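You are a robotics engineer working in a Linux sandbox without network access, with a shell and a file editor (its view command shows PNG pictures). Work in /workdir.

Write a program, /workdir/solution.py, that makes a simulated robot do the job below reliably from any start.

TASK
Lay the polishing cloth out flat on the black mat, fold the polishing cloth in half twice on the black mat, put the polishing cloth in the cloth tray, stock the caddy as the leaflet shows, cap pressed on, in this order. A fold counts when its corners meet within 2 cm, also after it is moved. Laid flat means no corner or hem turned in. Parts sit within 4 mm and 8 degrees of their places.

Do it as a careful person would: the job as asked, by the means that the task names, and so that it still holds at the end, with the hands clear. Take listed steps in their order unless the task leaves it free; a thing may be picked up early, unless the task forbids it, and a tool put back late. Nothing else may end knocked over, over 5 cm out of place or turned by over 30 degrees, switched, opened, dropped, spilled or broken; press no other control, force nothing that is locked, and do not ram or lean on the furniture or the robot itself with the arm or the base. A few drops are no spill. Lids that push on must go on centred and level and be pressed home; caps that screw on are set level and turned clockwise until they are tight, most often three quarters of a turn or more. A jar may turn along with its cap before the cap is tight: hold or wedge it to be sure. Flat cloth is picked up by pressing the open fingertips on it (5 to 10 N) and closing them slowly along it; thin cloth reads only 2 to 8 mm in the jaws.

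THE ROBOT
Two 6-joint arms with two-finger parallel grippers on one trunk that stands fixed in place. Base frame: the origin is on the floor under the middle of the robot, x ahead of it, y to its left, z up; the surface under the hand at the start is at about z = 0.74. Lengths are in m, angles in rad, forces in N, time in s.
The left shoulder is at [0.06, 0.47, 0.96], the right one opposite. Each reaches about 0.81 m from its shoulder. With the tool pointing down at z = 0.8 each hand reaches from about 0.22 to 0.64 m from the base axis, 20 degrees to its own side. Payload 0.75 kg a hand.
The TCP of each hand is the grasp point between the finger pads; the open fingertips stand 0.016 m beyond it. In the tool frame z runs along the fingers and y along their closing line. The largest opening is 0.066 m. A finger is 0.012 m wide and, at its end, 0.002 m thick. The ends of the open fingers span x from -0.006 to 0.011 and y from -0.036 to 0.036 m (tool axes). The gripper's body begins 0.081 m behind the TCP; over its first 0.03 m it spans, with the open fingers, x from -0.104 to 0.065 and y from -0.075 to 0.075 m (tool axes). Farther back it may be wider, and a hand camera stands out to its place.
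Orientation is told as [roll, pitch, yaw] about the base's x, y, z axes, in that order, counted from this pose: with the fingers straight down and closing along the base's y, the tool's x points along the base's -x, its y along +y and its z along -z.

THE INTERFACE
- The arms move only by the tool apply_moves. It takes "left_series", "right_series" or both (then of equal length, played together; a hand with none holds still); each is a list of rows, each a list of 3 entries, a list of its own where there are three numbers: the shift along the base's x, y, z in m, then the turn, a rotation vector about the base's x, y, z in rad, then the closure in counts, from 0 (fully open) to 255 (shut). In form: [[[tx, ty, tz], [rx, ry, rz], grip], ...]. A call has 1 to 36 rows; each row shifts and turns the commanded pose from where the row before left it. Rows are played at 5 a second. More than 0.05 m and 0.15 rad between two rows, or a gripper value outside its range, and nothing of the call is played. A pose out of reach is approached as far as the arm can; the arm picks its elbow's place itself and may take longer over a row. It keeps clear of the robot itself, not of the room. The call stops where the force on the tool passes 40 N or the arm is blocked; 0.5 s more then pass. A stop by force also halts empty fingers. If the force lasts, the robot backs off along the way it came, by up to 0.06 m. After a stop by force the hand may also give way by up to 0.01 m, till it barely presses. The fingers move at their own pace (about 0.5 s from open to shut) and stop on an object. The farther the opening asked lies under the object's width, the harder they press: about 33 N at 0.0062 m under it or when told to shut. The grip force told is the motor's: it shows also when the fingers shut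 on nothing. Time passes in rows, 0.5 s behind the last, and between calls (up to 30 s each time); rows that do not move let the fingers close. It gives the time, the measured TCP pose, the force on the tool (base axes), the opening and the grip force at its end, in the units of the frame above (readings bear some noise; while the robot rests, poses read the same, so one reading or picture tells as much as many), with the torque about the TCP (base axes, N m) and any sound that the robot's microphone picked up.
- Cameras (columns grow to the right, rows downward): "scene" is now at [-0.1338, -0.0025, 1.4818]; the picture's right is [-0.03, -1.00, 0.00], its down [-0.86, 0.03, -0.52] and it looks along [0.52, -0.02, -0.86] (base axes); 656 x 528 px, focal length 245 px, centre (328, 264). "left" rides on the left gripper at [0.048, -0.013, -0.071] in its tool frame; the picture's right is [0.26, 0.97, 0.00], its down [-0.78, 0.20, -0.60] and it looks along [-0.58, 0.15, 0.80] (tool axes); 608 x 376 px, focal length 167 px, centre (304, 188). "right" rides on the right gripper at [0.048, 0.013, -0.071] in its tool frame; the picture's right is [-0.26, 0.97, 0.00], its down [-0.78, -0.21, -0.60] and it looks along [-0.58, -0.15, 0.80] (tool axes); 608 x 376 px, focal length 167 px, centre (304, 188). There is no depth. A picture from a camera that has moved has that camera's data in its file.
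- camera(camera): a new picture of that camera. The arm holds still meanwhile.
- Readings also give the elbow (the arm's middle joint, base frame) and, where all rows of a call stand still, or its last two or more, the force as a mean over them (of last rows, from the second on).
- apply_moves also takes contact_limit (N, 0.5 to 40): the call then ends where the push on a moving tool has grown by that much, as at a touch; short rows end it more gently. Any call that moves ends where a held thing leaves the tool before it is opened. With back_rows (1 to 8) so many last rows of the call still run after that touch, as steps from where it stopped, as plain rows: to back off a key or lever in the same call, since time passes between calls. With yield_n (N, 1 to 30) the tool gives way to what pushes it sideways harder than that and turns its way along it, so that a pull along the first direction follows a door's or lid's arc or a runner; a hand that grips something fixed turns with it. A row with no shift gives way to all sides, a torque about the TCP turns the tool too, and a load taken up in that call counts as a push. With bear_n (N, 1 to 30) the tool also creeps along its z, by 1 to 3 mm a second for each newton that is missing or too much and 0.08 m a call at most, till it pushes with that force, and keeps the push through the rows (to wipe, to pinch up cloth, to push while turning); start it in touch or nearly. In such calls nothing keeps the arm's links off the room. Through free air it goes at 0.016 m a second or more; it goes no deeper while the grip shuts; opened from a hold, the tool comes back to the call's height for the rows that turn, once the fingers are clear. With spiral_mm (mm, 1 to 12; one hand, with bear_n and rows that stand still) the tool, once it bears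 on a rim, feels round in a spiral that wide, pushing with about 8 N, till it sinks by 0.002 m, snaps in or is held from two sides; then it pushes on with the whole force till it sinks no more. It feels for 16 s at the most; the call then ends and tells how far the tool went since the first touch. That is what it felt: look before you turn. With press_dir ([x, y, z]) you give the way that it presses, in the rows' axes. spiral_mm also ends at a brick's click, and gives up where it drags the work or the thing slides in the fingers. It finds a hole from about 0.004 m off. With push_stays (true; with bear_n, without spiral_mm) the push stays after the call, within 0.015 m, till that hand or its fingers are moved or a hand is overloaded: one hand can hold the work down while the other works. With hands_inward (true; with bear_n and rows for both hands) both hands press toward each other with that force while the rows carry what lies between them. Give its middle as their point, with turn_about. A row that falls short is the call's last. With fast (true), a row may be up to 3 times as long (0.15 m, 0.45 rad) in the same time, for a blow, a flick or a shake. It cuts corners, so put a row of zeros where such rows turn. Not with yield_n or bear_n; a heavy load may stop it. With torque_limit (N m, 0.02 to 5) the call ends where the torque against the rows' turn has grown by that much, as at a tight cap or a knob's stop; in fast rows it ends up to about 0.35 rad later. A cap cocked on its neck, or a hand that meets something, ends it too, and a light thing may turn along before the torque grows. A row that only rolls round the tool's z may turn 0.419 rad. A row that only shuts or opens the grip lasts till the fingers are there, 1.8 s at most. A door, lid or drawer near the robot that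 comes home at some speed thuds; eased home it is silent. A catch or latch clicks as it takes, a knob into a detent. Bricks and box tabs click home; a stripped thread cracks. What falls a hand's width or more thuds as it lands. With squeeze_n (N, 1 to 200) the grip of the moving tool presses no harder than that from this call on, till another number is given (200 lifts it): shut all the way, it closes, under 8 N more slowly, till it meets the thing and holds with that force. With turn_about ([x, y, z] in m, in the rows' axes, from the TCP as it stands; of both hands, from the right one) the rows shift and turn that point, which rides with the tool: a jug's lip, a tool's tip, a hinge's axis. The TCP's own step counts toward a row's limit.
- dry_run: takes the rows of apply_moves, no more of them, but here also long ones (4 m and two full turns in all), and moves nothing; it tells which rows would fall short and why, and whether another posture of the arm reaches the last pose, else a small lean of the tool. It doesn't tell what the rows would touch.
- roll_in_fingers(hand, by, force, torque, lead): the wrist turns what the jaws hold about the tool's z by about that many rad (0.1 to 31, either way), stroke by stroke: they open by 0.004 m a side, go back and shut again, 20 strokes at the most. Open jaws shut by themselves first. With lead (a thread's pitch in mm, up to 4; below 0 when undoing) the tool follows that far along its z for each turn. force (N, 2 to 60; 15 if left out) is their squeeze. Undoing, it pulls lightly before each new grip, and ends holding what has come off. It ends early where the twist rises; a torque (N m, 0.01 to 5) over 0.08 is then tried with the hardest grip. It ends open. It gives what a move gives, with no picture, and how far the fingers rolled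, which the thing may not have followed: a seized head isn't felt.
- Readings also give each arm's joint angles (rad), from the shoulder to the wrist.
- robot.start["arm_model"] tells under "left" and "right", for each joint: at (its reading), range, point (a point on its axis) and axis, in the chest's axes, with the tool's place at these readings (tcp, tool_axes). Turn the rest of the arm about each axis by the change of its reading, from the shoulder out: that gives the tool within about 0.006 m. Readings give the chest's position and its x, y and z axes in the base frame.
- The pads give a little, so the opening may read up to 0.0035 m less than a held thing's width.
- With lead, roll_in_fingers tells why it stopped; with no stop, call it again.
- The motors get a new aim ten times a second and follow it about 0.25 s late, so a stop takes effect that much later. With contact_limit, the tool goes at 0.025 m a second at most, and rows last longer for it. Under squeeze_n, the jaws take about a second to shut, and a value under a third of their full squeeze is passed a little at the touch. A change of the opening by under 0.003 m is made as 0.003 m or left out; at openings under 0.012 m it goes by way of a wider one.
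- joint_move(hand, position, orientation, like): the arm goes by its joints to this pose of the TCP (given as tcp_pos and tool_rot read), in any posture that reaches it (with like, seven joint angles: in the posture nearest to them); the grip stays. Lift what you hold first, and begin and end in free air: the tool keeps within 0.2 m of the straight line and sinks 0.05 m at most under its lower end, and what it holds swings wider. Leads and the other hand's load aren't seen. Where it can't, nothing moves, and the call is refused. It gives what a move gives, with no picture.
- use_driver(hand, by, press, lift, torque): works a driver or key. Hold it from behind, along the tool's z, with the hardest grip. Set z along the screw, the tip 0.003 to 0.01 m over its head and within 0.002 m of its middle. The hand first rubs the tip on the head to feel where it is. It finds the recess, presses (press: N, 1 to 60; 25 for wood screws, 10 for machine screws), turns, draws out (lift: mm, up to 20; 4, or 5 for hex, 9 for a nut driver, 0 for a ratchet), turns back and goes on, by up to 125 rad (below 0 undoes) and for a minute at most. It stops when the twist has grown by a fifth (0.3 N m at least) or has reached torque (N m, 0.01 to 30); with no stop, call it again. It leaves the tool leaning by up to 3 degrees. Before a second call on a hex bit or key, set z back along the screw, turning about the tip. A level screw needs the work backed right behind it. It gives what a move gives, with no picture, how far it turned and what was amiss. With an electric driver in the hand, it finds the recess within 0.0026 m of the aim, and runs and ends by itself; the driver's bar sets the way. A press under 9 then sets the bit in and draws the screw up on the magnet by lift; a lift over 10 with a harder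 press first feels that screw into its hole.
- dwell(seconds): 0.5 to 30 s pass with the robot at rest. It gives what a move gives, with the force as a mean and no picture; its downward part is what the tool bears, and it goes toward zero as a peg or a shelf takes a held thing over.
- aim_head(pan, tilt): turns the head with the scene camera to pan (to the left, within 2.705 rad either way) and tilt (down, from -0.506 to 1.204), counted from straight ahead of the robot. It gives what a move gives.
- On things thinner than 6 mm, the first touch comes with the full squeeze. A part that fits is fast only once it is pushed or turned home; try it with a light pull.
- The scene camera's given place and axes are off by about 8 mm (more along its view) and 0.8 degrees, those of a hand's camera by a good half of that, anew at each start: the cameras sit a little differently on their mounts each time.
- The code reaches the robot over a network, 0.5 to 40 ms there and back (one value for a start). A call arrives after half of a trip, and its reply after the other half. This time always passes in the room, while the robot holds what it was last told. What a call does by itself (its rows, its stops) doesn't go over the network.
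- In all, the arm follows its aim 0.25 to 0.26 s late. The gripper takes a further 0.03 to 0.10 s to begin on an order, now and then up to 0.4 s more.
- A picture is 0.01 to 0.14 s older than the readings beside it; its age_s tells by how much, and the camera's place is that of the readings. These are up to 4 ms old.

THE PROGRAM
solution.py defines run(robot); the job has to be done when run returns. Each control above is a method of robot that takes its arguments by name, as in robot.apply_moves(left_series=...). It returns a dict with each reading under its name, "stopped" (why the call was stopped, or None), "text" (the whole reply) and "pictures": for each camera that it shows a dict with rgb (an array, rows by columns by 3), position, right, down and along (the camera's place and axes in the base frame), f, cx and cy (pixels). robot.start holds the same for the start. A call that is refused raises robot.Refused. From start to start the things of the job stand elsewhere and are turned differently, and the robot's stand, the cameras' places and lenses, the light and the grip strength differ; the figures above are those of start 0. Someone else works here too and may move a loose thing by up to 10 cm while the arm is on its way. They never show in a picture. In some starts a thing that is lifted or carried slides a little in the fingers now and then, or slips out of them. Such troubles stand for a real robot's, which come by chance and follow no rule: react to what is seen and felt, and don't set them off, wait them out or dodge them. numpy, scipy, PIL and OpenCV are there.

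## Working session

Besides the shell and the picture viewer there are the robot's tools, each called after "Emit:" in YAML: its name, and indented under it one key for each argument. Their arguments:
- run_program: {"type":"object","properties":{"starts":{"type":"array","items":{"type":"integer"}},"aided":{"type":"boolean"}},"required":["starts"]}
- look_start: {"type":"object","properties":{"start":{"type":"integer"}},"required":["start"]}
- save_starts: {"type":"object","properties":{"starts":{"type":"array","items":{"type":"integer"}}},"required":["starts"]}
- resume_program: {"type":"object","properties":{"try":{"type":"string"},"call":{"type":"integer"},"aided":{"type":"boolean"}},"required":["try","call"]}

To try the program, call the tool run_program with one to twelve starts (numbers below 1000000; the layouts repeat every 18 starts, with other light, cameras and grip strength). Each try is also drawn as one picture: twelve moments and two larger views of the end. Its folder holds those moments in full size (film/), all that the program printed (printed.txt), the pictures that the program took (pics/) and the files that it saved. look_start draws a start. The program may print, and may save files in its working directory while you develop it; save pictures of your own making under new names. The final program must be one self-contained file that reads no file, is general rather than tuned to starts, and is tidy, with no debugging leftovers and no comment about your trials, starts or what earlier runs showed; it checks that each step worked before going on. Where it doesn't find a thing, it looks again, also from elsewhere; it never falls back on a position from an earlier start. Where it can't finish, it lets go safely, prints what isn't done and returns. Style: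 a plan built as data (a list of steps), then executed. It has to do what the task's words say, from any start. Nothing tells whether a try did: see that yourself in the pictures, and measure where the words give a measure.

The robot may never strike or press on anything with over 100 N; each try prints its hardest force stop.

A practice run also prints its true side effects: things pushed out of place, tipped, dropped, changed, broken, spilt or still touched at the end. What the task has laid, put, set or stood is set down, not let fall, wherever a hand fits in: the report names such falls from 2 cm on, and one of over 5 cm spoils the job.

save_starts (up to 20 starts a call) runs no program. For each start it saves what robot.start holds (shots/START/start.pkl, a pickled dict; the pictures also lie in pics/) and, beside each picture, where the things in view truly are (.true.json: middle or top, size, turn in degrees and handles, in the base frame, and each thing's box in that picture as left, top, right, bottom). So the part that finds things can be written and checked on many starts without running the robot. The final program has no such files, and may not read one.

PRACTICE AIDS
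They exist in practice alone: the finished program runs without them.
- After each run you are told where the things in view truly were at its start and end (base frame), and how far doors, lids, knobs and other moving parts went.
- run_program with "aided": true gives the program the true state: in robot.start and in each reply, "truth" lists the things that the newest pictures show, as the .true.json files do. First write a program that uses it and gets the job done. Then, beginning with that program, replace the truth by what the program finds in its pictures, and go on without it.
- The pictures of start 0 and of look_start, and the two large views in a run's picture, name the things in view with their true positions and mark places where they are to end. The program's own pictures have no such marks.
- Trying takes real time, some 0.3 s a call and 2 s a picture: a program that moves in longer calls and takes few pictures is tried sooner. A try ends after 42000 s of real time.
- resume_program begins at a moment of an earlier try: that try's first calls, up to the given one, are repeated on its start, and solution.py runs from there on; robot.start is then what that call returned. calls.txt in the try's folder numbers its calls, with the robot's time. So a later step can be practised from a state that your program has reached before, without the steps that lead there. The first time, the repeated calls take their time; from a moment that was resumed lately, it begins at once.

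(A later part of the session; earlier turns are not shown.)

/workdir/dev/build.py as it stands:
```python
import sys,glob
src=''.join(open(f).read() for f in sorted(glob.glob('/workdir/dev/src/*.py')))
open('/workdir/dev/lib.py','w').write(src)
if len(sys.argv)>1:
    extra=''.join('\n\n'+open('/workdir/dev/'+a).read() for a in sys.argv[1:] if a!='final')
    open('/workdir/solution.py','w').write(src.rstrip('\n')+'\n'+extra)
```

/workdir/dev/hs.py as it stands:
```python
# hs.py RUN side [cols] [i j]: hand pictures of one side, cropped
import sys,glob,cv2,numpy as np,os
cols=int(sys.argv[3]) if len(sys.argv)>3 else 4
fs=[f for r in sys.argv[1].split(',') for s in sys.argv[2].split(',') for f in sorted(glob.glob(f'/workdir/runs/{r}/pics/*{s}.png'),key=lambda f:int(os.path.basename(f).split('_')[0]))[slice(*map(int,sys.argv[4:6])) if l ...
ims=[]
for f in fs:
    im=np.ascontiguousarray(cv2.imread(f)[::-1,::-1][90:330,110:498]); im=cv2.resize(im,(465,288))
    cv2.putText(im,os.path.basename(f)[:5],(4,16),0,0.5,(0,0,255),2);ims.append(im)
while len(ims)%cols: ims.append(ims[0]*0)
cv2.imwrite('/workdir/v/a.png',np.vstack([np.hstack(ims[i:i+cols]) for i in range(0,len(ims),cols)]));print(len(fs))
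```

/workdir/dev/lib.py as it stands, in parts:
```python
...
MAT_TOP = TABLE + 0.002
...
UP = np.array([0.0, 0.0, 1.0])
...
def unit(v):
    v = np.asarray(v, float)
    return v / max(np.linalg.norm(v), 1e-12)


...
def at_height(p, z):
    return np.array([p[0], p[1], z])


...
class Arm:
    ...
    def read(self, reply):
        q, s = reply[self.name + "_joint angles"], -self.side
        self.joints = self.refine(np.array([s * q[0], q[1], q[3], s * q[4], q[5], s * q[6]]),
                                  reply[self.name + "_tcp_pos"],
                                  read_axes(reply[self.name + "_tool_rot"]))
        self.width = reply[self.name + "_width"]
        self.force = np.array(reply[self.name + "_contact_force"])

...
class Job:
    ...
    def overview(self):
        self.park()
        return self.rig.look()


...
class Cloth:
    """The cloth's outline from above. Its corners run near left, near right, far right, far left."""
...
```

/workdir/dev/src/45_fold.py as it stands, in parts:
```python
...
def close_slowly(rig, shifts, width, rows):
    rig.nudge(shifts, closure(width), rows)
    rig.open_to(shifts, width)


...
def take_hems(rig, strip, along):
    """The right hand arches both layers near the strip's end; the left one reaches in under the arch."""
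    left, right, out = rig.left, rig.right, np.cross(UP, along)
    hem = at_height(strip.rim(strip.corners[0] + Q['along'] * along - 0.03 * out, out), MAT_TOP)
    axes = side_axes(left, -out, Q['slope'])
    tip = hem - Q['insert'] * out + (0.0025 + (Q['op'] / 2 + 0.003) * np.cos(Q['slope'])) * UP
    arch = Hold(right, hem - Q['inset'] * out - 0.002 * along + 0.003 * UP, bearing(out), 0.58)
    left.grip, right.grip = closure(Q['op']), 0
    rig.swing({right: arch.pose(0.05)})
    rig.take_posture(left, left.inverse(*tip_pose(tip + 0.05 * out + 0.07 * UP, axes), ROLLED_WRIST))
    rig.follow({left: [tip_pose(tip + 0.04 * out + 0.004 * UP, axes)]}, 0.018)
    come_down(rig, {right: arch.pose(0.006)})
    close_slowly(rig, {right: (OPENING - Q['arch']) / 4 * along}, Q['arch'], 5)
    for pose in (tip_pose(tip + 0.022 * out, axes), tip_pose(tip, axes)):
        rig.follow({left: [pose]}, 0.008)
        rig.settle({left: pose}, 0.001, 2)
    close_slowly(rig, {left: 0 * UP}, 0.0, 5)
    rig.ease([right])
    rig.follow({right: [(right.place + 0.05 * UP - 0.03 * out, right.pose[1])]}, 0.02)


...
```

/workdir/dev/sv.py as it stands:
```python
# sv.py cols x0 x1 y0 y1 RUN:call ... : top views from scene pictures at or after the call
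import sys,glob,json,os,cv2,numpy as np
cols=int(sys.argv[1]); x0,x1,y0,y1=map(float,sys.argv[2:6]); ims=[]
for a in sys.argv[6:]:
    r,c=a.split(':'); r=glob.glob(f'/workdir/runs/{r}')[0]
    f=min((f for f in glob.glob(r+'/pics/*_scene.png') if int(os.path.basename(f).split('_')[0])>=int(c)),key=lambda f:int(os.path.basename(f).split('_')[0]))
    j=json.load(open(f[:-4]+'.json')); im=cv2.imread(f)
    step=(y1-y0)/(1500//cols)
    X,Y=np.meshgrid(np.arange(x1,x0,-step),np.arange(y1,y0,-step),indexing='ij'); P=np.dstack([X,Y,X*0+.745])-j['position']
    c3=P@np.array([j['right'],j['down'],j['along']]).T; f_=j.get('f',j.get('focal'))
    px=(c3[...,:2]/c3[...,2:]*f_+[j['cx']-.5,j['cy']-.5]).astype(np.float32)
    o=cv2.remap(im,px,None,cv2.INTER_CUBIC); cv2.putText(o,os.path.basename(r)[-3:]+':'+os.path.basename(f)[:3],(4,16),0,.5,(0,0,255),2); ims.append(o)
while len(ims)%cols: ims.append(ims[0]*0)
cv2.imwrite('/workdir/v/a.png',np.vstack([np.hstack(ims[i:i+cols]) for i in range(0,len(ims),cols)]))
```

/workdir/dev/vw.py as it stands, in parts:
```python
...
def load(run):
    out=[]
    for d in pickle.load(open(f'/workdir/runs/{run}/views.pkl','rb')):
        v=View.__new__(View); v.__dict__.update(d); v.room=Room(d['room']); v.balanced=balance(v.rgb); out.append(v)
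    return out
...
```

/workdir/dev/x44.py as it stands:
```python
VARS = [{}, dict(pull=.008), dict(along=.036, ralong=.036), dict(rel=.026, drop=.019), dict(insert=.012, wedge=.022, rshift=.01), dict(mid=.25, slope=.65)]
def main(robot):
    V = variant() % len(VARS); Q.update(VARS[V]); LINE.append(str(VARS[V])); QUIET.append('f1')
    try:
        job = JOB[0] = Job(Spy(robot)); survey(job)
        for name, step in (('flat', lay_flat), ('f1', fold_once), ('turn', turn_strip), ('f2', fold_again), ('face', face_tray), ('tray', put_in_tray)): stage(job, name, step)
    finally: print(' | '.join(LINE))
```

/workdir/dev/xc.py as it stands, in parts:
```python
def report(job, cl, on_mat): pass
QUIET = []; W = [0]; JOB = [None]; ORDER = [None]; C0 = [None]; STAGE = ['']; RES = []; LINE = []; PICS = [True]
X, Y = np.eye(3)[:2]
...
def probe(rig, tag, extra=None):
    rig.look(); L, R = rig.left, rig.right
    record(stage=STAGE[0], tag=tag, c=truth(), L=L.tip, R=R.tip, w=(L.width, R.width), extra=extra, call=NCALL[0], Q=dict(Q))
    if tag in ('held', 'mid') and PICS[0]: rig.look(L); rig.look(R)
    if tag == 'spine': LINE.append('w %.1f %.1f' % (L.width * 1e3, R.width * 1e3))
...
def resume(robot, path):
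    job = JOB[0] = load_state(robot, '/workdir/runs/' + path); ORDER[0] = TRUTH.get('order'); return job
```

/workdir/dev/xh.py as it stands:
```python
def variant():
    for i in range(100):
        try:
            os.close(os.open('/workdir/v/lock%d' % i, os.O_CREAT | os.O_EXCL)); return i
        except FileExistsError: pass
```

Emit:
run_program:
  starts: [277,278,279,280,281,282,283,284,285,286,289,291]
  aided: true

```text
start 277: the program ran to its end; ended at 326 s after 218 calls; force stops 0; side effects: none; picture: runs/095_start277/film.png
truly, at the start (base frame, m): polishing cloth middle [0.383, 0.274, 0.742], its own corners [[0.263, 0.46, 0.741], [0.201, 0.164, 0.74], [0.495, 0.096, 0.744], [0.547, 0.388, 0.775]], 100% lying open; black mat top [0.455, -0.05, 0.742], turned -90.0 degrees; cloth tray top [0.373, -0.416, 0.744], turned -93.0 degrees; cleaning caddy middle [0.571, 0.316, 0.756], turned 100.0 degrees; dropper bottle middle [0.59, -0.338, 0.78], turned 133.0 degrees; dust blower middle [0.572, -0.589, 0.797], turned -32.0 degrees; swab tube middle [0.599, -0.509, 0.78], turned -102.0 degrees; dropper cap middle [0.652, -0.345, 0.75], turned -81.0 degrees; cloth tray middle [0.373, -0.416, 0.752], turned -93.0 degrees
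truly, at the end (base frame, m): polishing cloth middle [0.366, -0.437, 0.749], its own corners [[0.272, -0.395, 0.746], [0.319, -0.36, 0.745], [0.287, -0.366, 0.745], [0.285, -0.376, 0.747]], 29% lying open; black mat top [0.455, -0.05, 0.742], turned -90.0 degrees; cloth tray top [0.373, -0.416, 0.744], turned -93.0 degrees; cleaning caddy middle [0.571, 0.316, 0.756], turned 100.0 degrees; dropper bottle middle [0.59, -0.338, 0.78], turned 133.0 degrees; dust blower middle [0.572, -0.589, 0.797], turned -32.0 degrees; swab tube middle [0.599, -0.509, 0.78], turned -102.0 degrees; dropper cap middle [0.652, -0.345, 0.75], turned -81.0 degrees; cloth tray middle [0.373, -0.416, 0.752], turned -93.0 degrees
{'insert': 0.012, 'wedge': 0.022, 'rshift': 0.01} | turn@132 8,34 | w 1.6 2.7 | f2@183 x -8 -11 -2 y 32 24 23 W33 | face@196 x 2 -6 -8 y 33 32 39 W40 | tray@218 x -6 -16 -35 y 32 34 47 W59

start 278: the program ran to its end; ended at 244 s after 168 calls; force stops 0; side effects: lens cloth is still touched; picture: runs/095_start278/film.png
truly, at the start (base frame, m): polishing cloth middle [0.363, 0.347, 0.741], its own corners [[0.224, 0.52, 0.741], [0.193, 0.219, 0.736], [0.493, 0.181, 0.742], [0.525, 0.482, 0.741]], 100% lying open; black mat top [0.455, -0.05, 0.742], turned -90.0 degrees; cloth tray top [0.375, -0.396, 0.744], turned -87.0 degrees; cleaning caddy middle [0.609, 0.339, 0.756], turned 52.0 degrees; dropper bottle middle [0.566, -0.418, 0.78], turned 56.0 degrees; dust blower middle [0.505, -0.565, 0.797], turned -72.0 degrees; swab tube middle [0.727, -0.376, 0.78], turned 8.0 degrees; dropper cap middle [0.556, -0.346, 0.75], turned 36.0 degrees; cloth tray middle [0.375, -0.396, 0.752], turned -87.0 degrees
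truly, at the end (base frame, m): polishing cloth middle [0.485, -0.065, 0.761], its own corners [[0.502, 0.023, 0.746], [0.554, 0.025, 0.743], [0.549, 0.024, 0.745], [0.474, -0.009, 0.746]], 28% lying open; black mat top [0.455, -0.05, 0.742], turned -90.0 degrees; cloth tray top [0.375, -0.396, 0.744], turned -87.0 degrees; cleaning caddy middle [0.609, 0.339, 0.756], turned 52.0 degrees; dropper bottle middle [0.566, -0.418, 0.78], turned 56.0 degrees; dust blower middle [0.505, -0.565, 0.797], turned -72.0 degrees; swab tube middle [0.727, -0.376, 0.78], turned 8.0 degrees; dropper cap middle [0.556, -0.346, 0.75], turned 36.0 degrees; cloth tray middle [0.375, -0.396, 0.752], turned -87.0 degrees; leaflet middle [0.842, 0.198, 0.873], turned -81.0 degrees
{'along': 0.036, 'ralong': 0.036} | turn@126 4,1 | w 0.0 2.0
ERR Failed("a place is out of the left arm's reach") ['main:2080', 'stage:2067', 'fold_again:1268', 'turn_over:1243', 'follow:315']

start 279: the program ran to its end; ended at 321 s after 211 calls; force stops 0; side effects: none; picture: runs/095_start279/film.png
truly, at the start (base frame, m): polishing cloth middle [0.35, 0.335, 0.74], its own corners [[0.223, 0.517, 0.741], [0.19, 0.22, 0.706], [0.468, 0.161, 0.743], [0.521, 0.458, 0.741]], 100% lying open; black mat top [0.455, -0.05, 0.742], turned -90.0 degrees; cloth tray top [0.394, -0.402, 0.744], turned -95.0 degrees; cleaning caddy middle [0.578, 0.24, 0.756], turned -138.0 degrees; dropper bottle middle [0.579, -0.333, 0.78], turned -178.0 degrees; dust blower middle [0.579, -0.467, 0.797], turned 62.0 degrees; swab tube middle [0.652, -0.556, 0.78], turned -134.0 degrees; dropper cap middle [0.582, -0.547, 0.75], turned -125.0 degrees; cloth tray middle [0.394, -0.402, 0.752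], turned -95.0 degrees
truly, at the end (base frame, m): polishing cloth middle [0.393, -0.414, 0.749], its own corners [[0.334, -0.426, 0.75], [0.337, -0.325, 0.745], [0.333, -0.328, 0.748], [0.35, -0.327, 0.75]], 27% lying open; black mat top [0.455, -0.05, 0.742], turned -90.0 degrees; cloth tray top [0.394, -0.402, 0.744], turned -95.0 degrees; cleaning caddy middle [0.578, 0.24, 0.756], turned -138.0 degrees; dropper bottle middle [0.579, -0.333, 0.78], turned -178.0 degrees; dust blower middle [0.579, -0.467, 0.797], turned 62.0 degrees; swab tube middle [0.652, -0.556, 0.78], turned -134.0 degrees; dropper cap middle [0.582, -0.547, 0.75], turned -125.0 degrees; cloth tray middle [0.394, -0.402, 0.752], turned -95.0 degrees
{'rel': 0.026, 'drop': 0.019} | turn@128 4,4 | w 1.9 1.9 | f2@177 x 1 7 -80 y 3 -11 -33 W90 | face@190 x 3 1 -85 y 1 -14 18 W92 | tray@211 x -3 -2 -101 y 4 -13 3 W101

start 280: the program ran to its end; ended at 229 s after 155 calls; force stops 0; side effects: lens cloth is still touched; picture: runs/095_start280/film.png
truly, at the start (base frame, m): polishing cloth middle [0.418, 0.292, 0.743], its own corners [[0.298, 0.476, 0.741], [0.238, 0.181, 0.741], [0.534, 0.117, 0.744], [0.588, 0.389, 0.744]], 100% lying open; black mat top [0.455, -0.05, 0.742], turned -90.0 degrees; cloth tray top [0.408, -0.408, 0.744], turned -95.0 degrees; cleaning caddy middle [0.598, 0.298, 0.756], turned 126.0 degrees; dropper bottle middle [0.617, -0.411, 0.78], turned 164.0 degrees; dust blower middle [0.481, -0.591, 0.797], turned -20.0 degrees; swab tube middle [0.666, -0.576, 0.78], turned 98.0 degrees; dropper cap middle [0.685, -0.323, 0.75], turned 83.0 degrees; cloth tray middle [0.408, -0.408, 0.752], turned -95.0 degrees
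truly, at the end (base frame, m): polishing cloth middle [0.439, -0.05, 0.759], its own corners [[0.284, 0.002, 0.743], [0.586, 0.004, 0.743], [0.569, 0.038, 0.744], [0.286, -0.026, 0.747]], 47% lying open; black mat top [0.455, -0.05, 0.742], turned -90.0 degrees; cloth tray top [0.408, -0.408, 0.744], turned -95.0 degrees; cleaning caddy middle [0.598, 0.298, 0.756], turned 126.0 degrees; dust blower middle [0.481, -0.591, 0.797], turned -20.0 degrees; swab tube middle [0.666, -0.576, 0.78], turned 98.0 degrees; dropper cap middle [0.685, -0.323, 0.75], turned 83.0 degrees; cloth tray middle [0.408, -0.408, 0.752], turned -95.0 degrees
{'mid': 0.25, 'slope': 0.65} | turn@115 15,37 | w 0.0 2.0
ERR Failed("a place is out of the right arm's reach") ['main:2080', 'stage:2067', 'fold_again:1268', 'turn_over:1243', 'follow:315']

start 281: the program ran to its end; ended at 287 s after 181 calls; force stops 0; side effects: lens cloth is still touched; picture: runs/095_start281/film.png
truly, at the start (base frame, m): polishing cloth middle [0.35, 0.292, 0.74], its own corners [[0.216, 0.469, 0.741], [0.188, 0.169, 0.713], [0.475, 0.123, 0.742], [0.516, 0.422, 0.741]], 100% lying open; black mat top [0.455, -0.1, 0.742], turned -90.0 degrees; cloth tray top [0.373, -0.461, 0.744], turned -88.0 degrees; cleaning caddy middle [0.615, 0.242, 0.756], turned -178.0 degrees; dropper bottle middle [0.527, -0.577, 0.78], turned 100.0 degrees; dust blower middle [0.695, -0.478, 0.797], turned -38.0 degrees; swab tube middle [0.597, -0.456, 0.78], turned -54.0 degrees; dropper cap middle [0.632, -0.402, 0.75], turned -170.0 degrees; cloth tray middle [0.373, -0.461, 0.752], turned -88.0 degrees
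truly, at the end (base frame, m): polishing cloth middle [0.446, -0.048, 0.77], its own corners [[0.321, 0.017, 0.843], [0.579, 0.021, 0.743], [0.584, 0.02, 0.745], [0.332, 0.014, 0.849]], 44% lying open; black mat top [0.455, -0.1, 0.742], turned -90.0 degrees; cloth tray top [0.373, -0.461, 0.744], turned -88.0 degrees; cleaning caddy middle [0.615, 0.242, 0.756], turned -178.0 degrees; dropper bottle middle [0.527, -0.577, 0.78], turned 100.0 degrees; dust blower middle [0.695, -0.478, 0.797], turned -38.0 degrees; swab tube middle [0.597, -0.456, 0.78], turned -54.0 degrees; cloth tray middle [0.373, -0.461, 0.752], turned -88.0 degrees
{'mid': 0.25, 'slope': 0.65} | turn@142 6,5 | w 2.3 2.1
ERR Failed("a place is out of the right arm's reach") ['main:2080', 'stage:2067', 'fold_again:1268', 'turn_over:1243', 'follow:315']

start 282: the program ran to its end; ended at 285 s after 183 calls; force stops 0; side effects: lens cloth is still touched; picture: runs/095_start282/film.png
truly, at the start (base frame, m): polishing cloth middle [0.349, 0.283, 0.74], its own corners [[0.189, 0.424, 0.716], [0.208, 0.123, 0.741], [0.51, 0.147, 0.742], [0.481, 0.448, 0.741]], 100% lying open; black mat top [0.455, -0.1, 0.742], turned -90.0 degrees; cloth tray top [0.368, -0.452, 0.744], turned -88.0 degrees; cleaning caddy middle [0.593, 0.322, 0.756], turned -171.0 degrees; dropper bottle middle [0.646, -0.459, 0.78], turned 123.0 degrees; dust blower middle [0.528, -0.578, 0.797], turned 176.0 degrees; swab tube middle [0.45, -0.627, 0.78], turned -31.0 degrees; dropper cap middle [0.686, -0.524, 0.75], turned -96.0 degrees; cloth tray middle [0.368, -0.452, 0.752], turned -88.0 degrees
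truly, at the end (base frame, m): polishing cloth middle [0.507, -0.05, 0.773], its own corners [[0.516, 0.013, 0.857], [0.581, 0.027, 0.743], [0.583, 0.03, 0.746], [0.526, -0.005, 0.855]], 27% lying open; black mat top [0.455, -0.1, 0.742], turned -90.0 degrees; cloth tray top [0.368, -0.452, 0.744], turned -88.0 degrees; cleaning caddy middle [0.593, 0.322, 0.756], turned -171.0 degrees; dropper bottle middle [0.646, -0.459, 0.78], turned 123.0 degrees; dust blower middle [0.528, -0.578, 0.797], turned 176.0 degrees; swab tube middle [0.45, -0.627, 0.78], turned -31.0 degrees; dropper cap middle [0.686, -0.524, 0.75], turned -96.0 degrees; leaflet middle [0.828, 0.015, 0.873], turned -98.0 degrees; cloth tray middle [0.368, -0.452, 0.752], turned -88.0 degrees
{'pull': 0.008} | turn@141 5,6 | w 2.3 1.9
ERR Failed("a place is out of the left arm's reach") ['main:2080', 'stage:2067', 'fold_again:1268', 'turn_over:1243', 'follow:315']

start 283: the program ran to its end; ended at 266 s after 170 calls; force stops 0; side effects: lens cloth is still touched; picture: runs/095_start283/film.png
truly, at the start (base frame, m): polishing cloth middle [0.355, 0.367, 0.74], its own corners [[0.24, 0.557, 0.741], [0.191, 0.264, 0.702], [0.462, 0.185, 0.742], [0.533, 0.479, 0.741]], 100% lying open; black mat top [0.455, -0.05, 0.742], turned -90.0 degrees; cloth tray top [0.408, -0.308, 0.745], turned 87.0 degrees; cleaning caddy middle [0.537, 0.284, 0.756], turned -101.0 degrees; dropper bottle middle [0.512, -0.464, 0.78], turned 158.0 degrees; dust blower middle [0.656, -0.552, 0.797], turned 6.0 degrees; swab tube middle [0.441, -0.505, 0.78], turned -87.0 degrees; dropper cap middle [0.684, -0.435, 0.75], turned 91.0 degrees; cloth tray middle [0.408, -0.308, 0.753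], turned 87.0 degrees
truly, at the end (base frame, m): polishing cloth middle [0.495, -0.05, 0.771], its own corners [[0.424, -0.096, 0.755], [0.582, 0.025, 0.743], [0.583, 0.029, 0.746], [0.531, -0.001, 0.852]], 27% lying open; black mat top [0.455, -0.05, 0.742], turned -90.0 degrees; cloth tray top [0.408, -0.308, 0.745], turned 87.0 degrees; cleaning caddy middle [0.537, 0.284, 0.756], turned -101.0 degrees; dropper bottle middle [0.512, -0.464, 0.78], turned 158.0 degrees; dust blower middle [0.656, -0.552, 0.797], turned 6.0 degrees; swab tube middle [0.441, -0.505, 0.78], turned -87.0 degrees; dropper cap middle [0.684, -0.435, 0.75], turned 91.0 degrees; cloth tray middle [0.408, -0.308, 0.753], turned 87.0 degrees; leaflet middle [0.814, 0.087, 0.873], turned -91.0 degrees
{'rel': 0.026, 'drop': 0.019} | turn@132 4,4 | w 1.8 2.1
ERR Failed("a place is out of the left arm's reach") ['main:2080', 'stage:2067', 'fold_again:1268', 'turn_over:1243', 'follow:315']

start 284: the program ran to its end; ended at 320 s after 215 calls; force stops 0; side effects: none; picture: runs/095_start284/film.png
truly, at the start (base frame, m): polishing cloth middle [0.339, 0.299, 0.74], its own corners [[0.195, 0.463, 0.726], [0.191, 0.161, 0.712], [0.479, 0.142, 0.745], [0.492, 0.444, 0.741]], 100% lying open; black mat top [0.455, -0.05, 0.742], turned -90.0 degrees; cloth tray top [0.373, -0.397, 0.744], turned -94.0 degrees; cleaning caddy middle [0.558, 0.228, 0.757], turned 66.0 degrees; dropper bottle middle [0.442, -0.601, 0.78], turned -68.0 degrees; dust blower middle [0.59, -0.461, 0.797], turned 141.0 degrees; swab tube middle [0.623, -0.374, 0.78], turned 97.0 degrees; dropper cap middle [0.529, -0.528, 0.75], turned -117.0 degrees; cloth tray middle [0.373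, -0.397, 0.752], turned -94.0 degrees
truly, at the end (base frame, m): polishing cloth middle [0.376, -0.419, 0.751], its own corners [[0.345, -0.381, 0.757], [0.311, -0.329, 0.745], [0.311, -0.328, 0.748], [0.365, -0.415, 0.747]], 27% lying open; black mat top [0.455, -0.05, 0.742], turned -90.0 degrees; cloth tray top [0.373, -0.397, 0.744], turned -94.0 degrees; cleaning caddy middle [0.558, 0.228, 0.757], turned 66.0 degrees; dropper bottle middle [0.442, -0.601, 0.78], turned -68.0 degrees; dust blower middle [0.59, -0.461, 0.797], turned 141.0 degrees; swab tube middle [0.623, -0.374, 0.78], turned 97.0 degrees; dropper cap middle [0.529, -0.528, 0.75], turned -117.0 degrees; cloth tray middle [0.373, -0.397, 0.752], turned -94.0 degrees
{} | turn@128 5,4 | w 0.0 2.1 | f2@183 x 2 -55 -42 y 1 -85 -60 W103 | face@194 x 2 -90 -65 y -1 -47 -32 W103 | tray@215 x 1 -86 -52 y 0 -53 -34 W102

start 285: the program ran to its end; ended at 257 s after 172 calls; force stops 0; side effects: lens cloth is still touched; picture: runs/095_start285/film.png
truly, at the start (base frame, m): polishing cloth middle [0.346, 0.282, 0.74], its own corners [[0.213, 0.46, 0.741], [0.192, 0.161, 0.704], [0.47, 0.111, 0.744], [0.513, 0.411, 0.741]], 100% lying open; black mat top [0.455, -0.05, 0.742], turned -90.0 degrees; cloth tray top [0.393, -0.436, 0.744], turned -88.0 degrees; cleaning caddy middle [0.597, 0.25, 0.756], turned 102.0 degrees; dropper bottle middle [0.652, -0.333, 0.78], turned -154.0 degrees; dust blower middle [0.711, -0.5, 0.797], turned -66.0 degrees; swab tube middle [0.629, -0.405, 0.78], turned 26.0 degrees; dropper cap middle [0.553, -0.335, 0.75], turned 77.0 degrees; cloth tray middle [0.393, -0.436, 0.752], turned -88.0 degrees
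truly, at the end (base frame, m): polishing cloth middle [0.5, -0.041, 0.773], its own corners [[0.492, 0.029, 0.842], [0.563, 0.044, 0.743], [0.569, 0.043, 0.746], [0.532, 0.013, 0.85]], 26% lying open; black mat top [0.455, -0.05, 0.742], turned -90.0 degrees; cloth tray top [0.393, -0.436, 0.744], turned -88.0 degrees; cleaning caddy middle [0.597, 0.25, 0.756], turned 102.0 degrees; dropper bottle middle [0.652, -0.333, 0.78], turned -154.0 degrees; dust blower middle [0.711, -0.5, 0.797], turned -66.0 degrees; swab tube middle [0.629, -0.405, 0.78], turned 26.0 degrees; dropper cap middle [0.553, -0.335, 0.75], turned 77.0 degrees; leaflet middle [0.857, 0.017, 0.873], turned -90.0 degrees; cloth tray middle [0.393, -0.436, 0.752], turned -88.0 degrees
{} | turn@130 8,5 | w 1.6 2.7
ERR Failed("a place is out of the left arm's reach") ['main:2080', 'stage:2067', 'fold_again:1268', 'turn_over:1243', 'follow:315']

start 286: the program ran to its end; ended at 272 s after 173 calls; force stops 0; side effects: lens cloth is still touched; picture: runs/095_start286/film.png
truly, at the start (base frame, m): polishing cloth middle [0.349, 0.298, 0.741], its own corners [[0.213, 0.473, 0.741], [0.188, 0.173, 0.714], [0.477, 0.131, 0.744], [0.514, 0.428, 0.741]], 100% lying open; black mat top [0.455, -0.05, 0.742], turned -90.0 degrees; cloth tray top [0.378, -0.414, 0.744], turned -90.0 degrees; cleaning caddy middle [0.566, 0.367, 0.756], turned -122.0 degrees; dropper bottle middle [0.564, -0.343, 0.78], turned -120.0 degrees; dust blower middle [0.555, -0.435, 0.797], turned -102.0 degrees; swab tube middle [0.662, -0.397, 0.78], turned -64.0 degrees; dropper cap middle [0.672, -0.5, 0.75], turned 95.0 degrees; cloth tray middle [0.378, -0.414, 0.752], turned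 -90.0 degrees
truly, at the end (base frame, m): polishing cloth middle [0.5, -0.033, 0.773], its own corners [[0.514, 0.029, 0.858], [0.576, 0.042, 0.743], [0.577, 0.045, 0.745], [0.53, 0.017, 0.846]], 27% lying open; black mat top [0.455, -0.05, 0.742], turned -90.0 degrees; cloth tray top [0.378, -0.414, 0.744], turned -90.0 degrees; cleaning caddy middle [0.566, 0.367, 0.756], turned -122.0 degrees; dropper bottle middle [0.564, -0.343, 0.78], turned -120.0 degrees; dust blower middle [0.555, -0.435, 0.797], turned -102.0 degrees; swab tube middle [0.662, -0.397, 0.78], turned -64.0 degrees; dropper cap middle [0.672, -0.5, 0.75], turned 95.0 degrees; leaflet middle [0.816, 0.104, 0.873], turned -83.0 degrees; cloth tray middle [0.378, -0.414, 0.752], turned -90.0 degrees
{'insert': 0.012, 'wedge': 0.022, 'rshift': 0.01} | turn@129 6,4 | w 2.2 1.9
ERR Failed("a place is out of the left arm's reach") ['main:2080', 'stage:2067', 'fold_again:1268', 'turn_over:1243', 'follow:315']

start 289: the program ran to its end; ended at 319 s after 207 calls; force stops 0; side effects: none; picture: runs/095_start289/film.png
truly, at the start (base frame, m): polishing cloth middle [0.363, 0.262, 0.742], its own corners [[0.219, 0.43, 0.741], [0.197, 0.129, 0.738], [0.5, 0.102, 0.744], [0.522, 0.401, 0.741]], 100% lying open; black mat top [0.455, -0.05, 0.742], turned -90.0 degrees; cloth tray top [0.397, -0.404, 0.744], turned -90.0 degrees; cleaning caddy middle [0.551, 0.267, 0.756], turned -114.0 degrees; dropper bottle middle [0.555, -0.472, 0.78], turned 18.0 degrees; dust blower middle [0.697, -0.512, 0.797], turned 58.0 degrees; swab tube middle [0.541, -0.601, 0.78], turned 134.0 degrees; dropper cap middle [0.569, -0.357, 0.75], turned -67.0 degrees; cloth tray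 middle [0.397, -0.404, 0.752], turned -90.0 degrees
truly, at the end (base frame, m): polishing cloth middle [0.394, -0.418, 0.75], its own corners [[0.311, -0.362, 0.751], [0.322, -0.349, 0.745], [0.321, -0.352, 0.748], [0.325, -0.362, 0.749]], 26% lying open; black mat top [0.455, -0.05, 0.742], turned -90.0 degrees; cloth tray top [0.397, -0.404, 0.744], turned -90.0 degrees; cleaning caddy middle [0.551, 0.267, 0.756], turned -114.0 degrees; dropper bottle middle [0.555, -0.472, 0.78], turned 18.0 degrees; dust blower middle [0.697, -0.512, 0.797], turned 58.0 degrees; swab tube middle [0.541, -0.601, 0.78], turned 134.0 degrees; dropper cap middle [0.569, -0.357, 0.75], turned -67.0 degrees; cloth tray middle [0.397, -0.404, 0.752], turned -90.0 degrees
{'pull': 0.008} | turn@117 5,5 | w 2.7 1.9 | f2@169 x -3 -4 -9 y 2 -2 2 W11 | face@185 x -2 -5 -5 y 3 0 15 W17 | tray@207 x -3 -13 -13 y 1 -3 11 W18

start 291: the program ran to its end; ended at 234 s after 160 calls; force stops 0; side effects: lens cloth is still touched; picture: runs/095_start291/film.png
truly, at the start (base frame, m): polishing cloth middle [0.396, 0.272, 0.743], its own corners [[0.224, 0.409, 0.741], [0.261, 0.109, 0.743], [0.56, 0.15, 0.751], [0.527, 0.436, 0.741]], 100% lying open; black mat top [0.455, -0.05, 0.742], turned -90.0 degrees; cloth tray top [0.388, -0.415, 0.744], turned -90.0 degrees; cleaning caddy middle [0.555, 0.283, 0.756], turned -100.0 degrees; dropper bottle middle [0.709, -0.347, 0.78], turned -117.0 degrees; dust blower middle [0.411, -0.589, 0.797], turned 131.0 degrees; swab tube middle [0.656, -0.523, 0.78], turned -160.0 degrees; dropper cap middle [0.55, -0.29, 0.75], turned 29.0 degrees; cloth tray middle [0.388, -0.415, 0.752], turned -90.0 degrees
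truly, at the end (base frame, m): polishing cloth middle [0.495, -0.052, 0.761], its own corners [[0.49, 0.013, 0.746], [0.568, 0.039, 0.743], [0.57, 0.04, 0.746], [0.482, -0.012, 0.746]], 29% lying open; black mat top [0.455, -0.05, 0.742], turned -90.0 degrees; cloth tray top [0.388, -0.415, 0.744], turned -90.0 degrees; cleaning caddy middle [0.555, 0.283, 0.756], turned -100.0 degrees; dropper bottle middle [0.709, -0.347, 0.78], turned -117.0 degrees; dust blower middle [0.411, -0.589, 0.797], turned 131.0 degrees; swab tube middle [0.656, -0.523, 0.78], turned -160.0 degrees; dropper cap middle [0.55, -0.29, 0.75], turned 29.0 degrees; cloth tray middle [0.388, -0.415, 0.752], turned -90.0 degrees; leaflet middle [0.833, 0.198, 0.873], turned -92.0 degrees
{'along': 0.036, 'ralong': 0.036} | turn@121 5,4 | w 0.0 1.9
ERR Failed("a place is out of the left arm's reach") ['main:2080', 'stage:2067', 'fold_again:1268', 'turn_over:1243', 'follow:315']
```

```bash
cd /workdir; cat > dev/r1.py <<'E'
import sys,glob,pickle,numpy as np
mm=lambda v:(np.asarray(v)*1e3).round().astype(int).tolist()
for f in sorted(glob.glob(f'/workdir/runs/{sys.argv[1]}_*/res.pkl')):
    R=pickle.load(open(f,'rb')); g={(r['stage'],r['tag']):r for r in R}
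    s=f.split('/')[-2][-3:]
    if ('f2','hems') not in g: print(s,'-'); continue
    a=g['f1','end']['c']; b=g['f2','before']; h=g['f2','hems']; c=b['c']
    print(s,'f1',mm(a[3]-a[0])[:2],mm(a[2]-a[1])[:2],'turn n',mm(c[3]-c[0])[:2],'f',mm(c[2]-c[1])[:2],'len',mm(c[1,0]-c[0,0]),'seen',mm(b['extra'][0]-c[0])[:2],'moved',mm(h['c'][0]-c[0]),mm(h['c'][3]-c[3]),'tip',mm(h['L']-c[0])[:2],'w %.1f'%(h['w'][0]*1e3))
E
python3 dev/r1.py 095; for s in 277 280; do grep -n "camera" runs/095_start$s/calls.txt | tail -14 | cut -c1-50 | tr '\n' ';'; ls runs/095_start$s/pics/*scene.png | xargs -n1 basename | cut -d_ -f1 | tr '\n' ' '; echo; done
```

```text
277 f1 [1, 5] [34, 4] turn n [-7, 3] f [-4, 34] len 298 seen [-9, 1] moved [-1, 0, 0] [8, 0, 1] tip [32, -7] w 1.6
278 f1 [-5, -3] [0, 0] turn n [1, -4] f [1, 1] len 301 seen [-2, -1] moved [-8, -5, 0] [-7, -3, 0] tip [34, -23] w 0.0
279 f1 [-4, -3] [3, -2] turn n [3, -3] f [3, 2] len 302 seen [-3, -1] moved [-5, 1, 0] [0, -2, 17] tip [37, -18] w 1.9
280 f1 [-4, 14] [34, 14] turn n [-15, -2] f [-12, 35] len 298 seen [-17, -3] moved [-7, -2, 0] [-7, -4, 0] tip [22, -17] w 0.0
281 f1 [-4, -6] [-3, -5] turn n [5, -3] f [5, -2] len 302 seen [1, 0] moved [-2, -6, 11] [-2, -5, 18] tip [42, -22] w 2.3
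282 f1 [1, -6] [3, -6] turn n [5, 1] f [5, 3] len 301 seen [0, 1] moved [2, -5, 12] [0, -4, 18] tip [41, -16] w 2.3
283 f1 [-4, -2] [3, -2] turn n [2, -4] f [2, 3] len 300 seen [-3, -1] moved [-7, -6, 0] [3, -6, 16] tip [38, -22] w 1.8
284 f1 [-2, -4] [-1, -4] turn n [5, -2] f [4, 0] len 302 seen [-1, 0] moved [-7, -7, 0] [-7, -4, 0] tip [42, -21] w 0.0
285 f1 [4, -8] [-2, -5] turn n [7, 4] f [5, -1] len 303 seen [1, 2] moved [2, -4, 9] [-1, -5, 14] tip [43, -14] w 1.6
286 f1 [-5, -3] [3, -3] turn n [4, -4] f [3, 3] len 302 seen [-1, -1] moved [0, -4, 9] [-2, -5, 15] tip [40, -15] w 2.2
289 f1 [-3, -4] [2, -4] turn n [4, -3] f [4, 3] len 301 seen [-1, 0] moved [13, -6, 23] [0, -4, 22] tip [40, -19] w 2.7
291 f1 [-3, -5] [-2, -3] turn n [3, -4] f [4, 0] len 301 seen [-3, -3] moved [-8, -1, 0] [-6, 1, 0] tip [30, -22] w 0.0
164:164 242.7 s camera;165:165 242.8 s camera;168:168 247.9 s camera;169:169 247.9 s camera;170:170 248.0 s camera;175:175 254.5 s camera;176:176 254.5 s camera;177:177 254.5 s camera;183:183 265.9 s camera;184:184 265.9 s camera;196:196 289.8 s camera;197:197 289.8 s camera;210:210 312.8 s camera;218:218 325.8 s camera;000 003 042 067 081 099 100 101 138 139 156 157 158 181 191 192 195 202 210 211 224 225 239 247 
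35:35 37.9 s camera;37:37 41.0 s camera;55:55 75.2 s camera;70:70 103.8 s camera;71:71 104.3 s camera;72:72 104.3 s camera;102:102 153.8 s camera;103:103 153.8 s camera;115:115 178.4 s camera;116:116 178.4 s camera;117:117 178.6 s camera;140:140 208.2 s camera;153:153 225.9 s camera;154:154 226.1 s camera;000 003 042 066 085 086 087 122 123 137 138 139 164 178 179 
```

```bash
cd /workdir; python3 dev/sv.py 4 .22 .68 -.27 .19 095_start277:101 095_start277:138 095_start280:87 095_start280:122 095_start278:150 095_start284:150 095_start283:158 095_start291:145; python3 - <<'E'
import pickle,numpy as np
for s in (277,280,278,279):
    R=pickle.load(open(f'/workdir/runs/095_start{s}/res.pkl','rb')); print(s,(R[0]['c']*1e3).round().tolist())
E
```

```text
277 [[274.0, 113.0, 743.0], [265.0, -189.0, 743.0], [566.0, -201.0, 744.0], [573.0, 100.0, 743.0]]
280 [[261.0, 101.0, 743.0], [271.0, -199.0, 743.0], [558.0, -202.0, 744.0], [564.0, 99.0, 743.0]]
278 [[276.0, 120.0, 743.0], [268.0, -183.0, 743.0], [568.0, -196.0, 744.0], [576.0, 105.0, 743.0]]
279 [[262.0, 100.0, 743.0], [268.0, -203.0, 743.0], [570.0, -201.0, 744.0], [562.0, 101.0, 743.0]]
```

View /workdir/v/a.png

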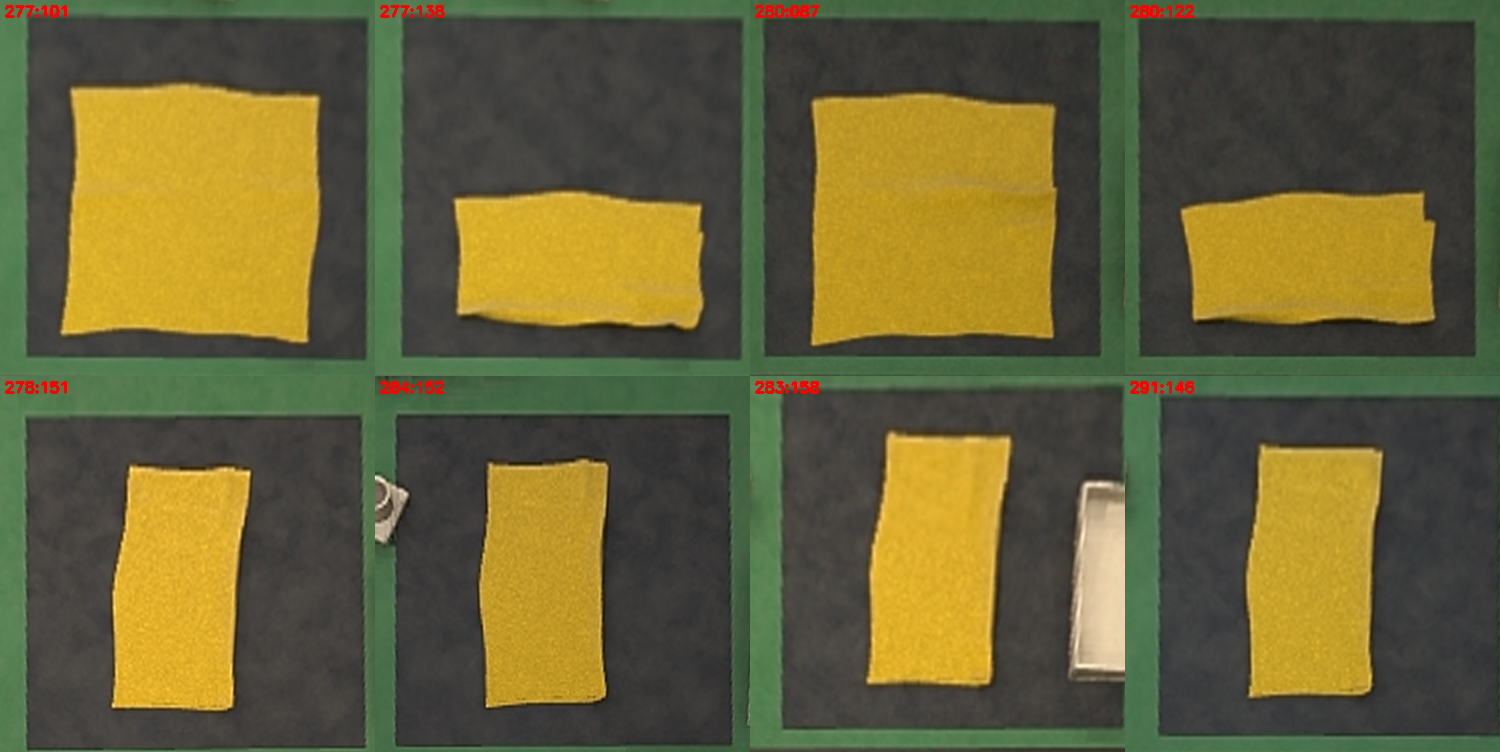

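```bash
cd /workdir
python3 - <<'E'
import re
s=open('/workdir/dev/src/45_fold.py').read()
s=s.replace("""Q['arch'], 5)
""","""Q['arch'], 5); probe(rig, 'arch')
""").replace("""    close_slowly(rig, {left: 0 * UP}, 0.0, 5)
""","""    probe(rig, 'in'); close_slowly(rig, {left: 0 * UP}, 0.0, 5); probe(rig, 'shut')
""")
open('/workdir/dev/src/45_fold.py','w').write(s)
s=open('/workdir/dev/xc.py').read()
s=s.replace("if tag in ('held', 'mid') and PICS[0]","if tag in PICS").replace("PICS = [True]","PICS = []")
open('/workdir/dev/xc.py','w').write(s)
E
cat > dev/x45.py <<'E'
def main(robot):
    job = resume(robot, '095_start284/state128.pkl'); rig = job.rig; STAGE[0] = 'f2'; PICS.extend(['arch', 'in', 'shut'])
    strip = Cloth(job.overview(), job.room, MAT_TOP + 0.004); along = unit(at_height(strip.corners[3] - strip.corners[0], 0.0))
    probe(rig, 'before', strip.corners); take_hems(rig, strip, along)
    for r in RES: print(r['tag'], mm(r['c'][[0, 3]]), mm(r['L']), mm(r['R']), r['w'])
E
python3 dev/build.py dbg.py xh.py xc.py x45.py
```

```text
(no output)
```

Emit:
resume_program:
  try: "095_start284"
  call: 128
  aided: true

```text
start 284: the program ran to its end; ended at 230 s after 31 calls; force stops 0; side effects: lens cloth is still touched; picture: runs/096_start284/film.png
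truly, at the start (base frame, m): polishing cloth middle [0.339, 0.299, 0.74], its own corners [[0.195, 0.463, 0.726], [0.191, 0.161, 0.712], [0.479, 0.142, 0.745], [0.492, 0.444, 0.741]], 100% lying open; black mat top [0.455, -0.05, 0.742], turned -90.0 degrees; cloth tray top [0.373, -0.397, 0.744], turned -94.0 degrees; cleaning caddy middle [0.558, 0.228, 0.757], turned 66.0 degrees; dropper bottle middle [0.442, -0.601, 0.78], turned -68.0 degrees; dust blower middle [0.59, -0.461, 0.797], turned 141.0 degrees; swab tube middle [0.623, -0.374, 0.78], turned 97.0 degrees; dropper cap middle [0.529, -0.528, 0.75], turned -117.0 degrees; cloth tray middle [0.373, -0.397, 0.752], turned -94.0 degrees
truly, at the end (base frame, m): polishing cloth middle [0.442, -0.028, 0.745], its own corners [[0.295, 0.04, 0.752], [0.586, 0.047, 0.743], [0.589, 0.047, 0.745], [0.299, 0.038, 0.757]], 51% lying open; black mat top [0.455, -0.05, 0.742], turned -90.0 degrees; cloth tray top [0.373, -0.397, 0.744], turned -94.0 degrees; cleaning caddy middle [0.558, 0.228, 0.757], turned 66.0 degrees; dropper bottle middle [0.442, -0.601, 0.78], turned -68.0 degrees; dust blower middle [0.59, -0.461, 0.797], turned 141.0 degrees; swab tube middle [0.623, -0.374, 0.78], turned 97.0 degrees; dropper cap middle [0.529, -0.528, 0.75], turned -117.0 degrees; cloth tray middle [0.373, -0.397, 0.752], turned -94.0 degrees
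before [[294, 46, 743], [299, 44, 745]] [196, 435, 1031] [198, -439, 1024] (0.0038, 0.004)
arch [[296, 36, 743], [299, 36, 745]] [335, 66, 766] [333, -5, 748] (0.0357, 0.0473)
in [[296, 36, 743], [299, 36, 745]] [335, 27, 760] [333, -5, 748] (0.0357, 0.0473)
shut [[293, 32, 753], [299, 35, 757]] [335, 26, 760] [333, -5, 748] (0.0023, 0.0473)
```

```bash
cd /workdir; python3 dev/hs.py 096_start284 left,right 3
```

```text
6
```

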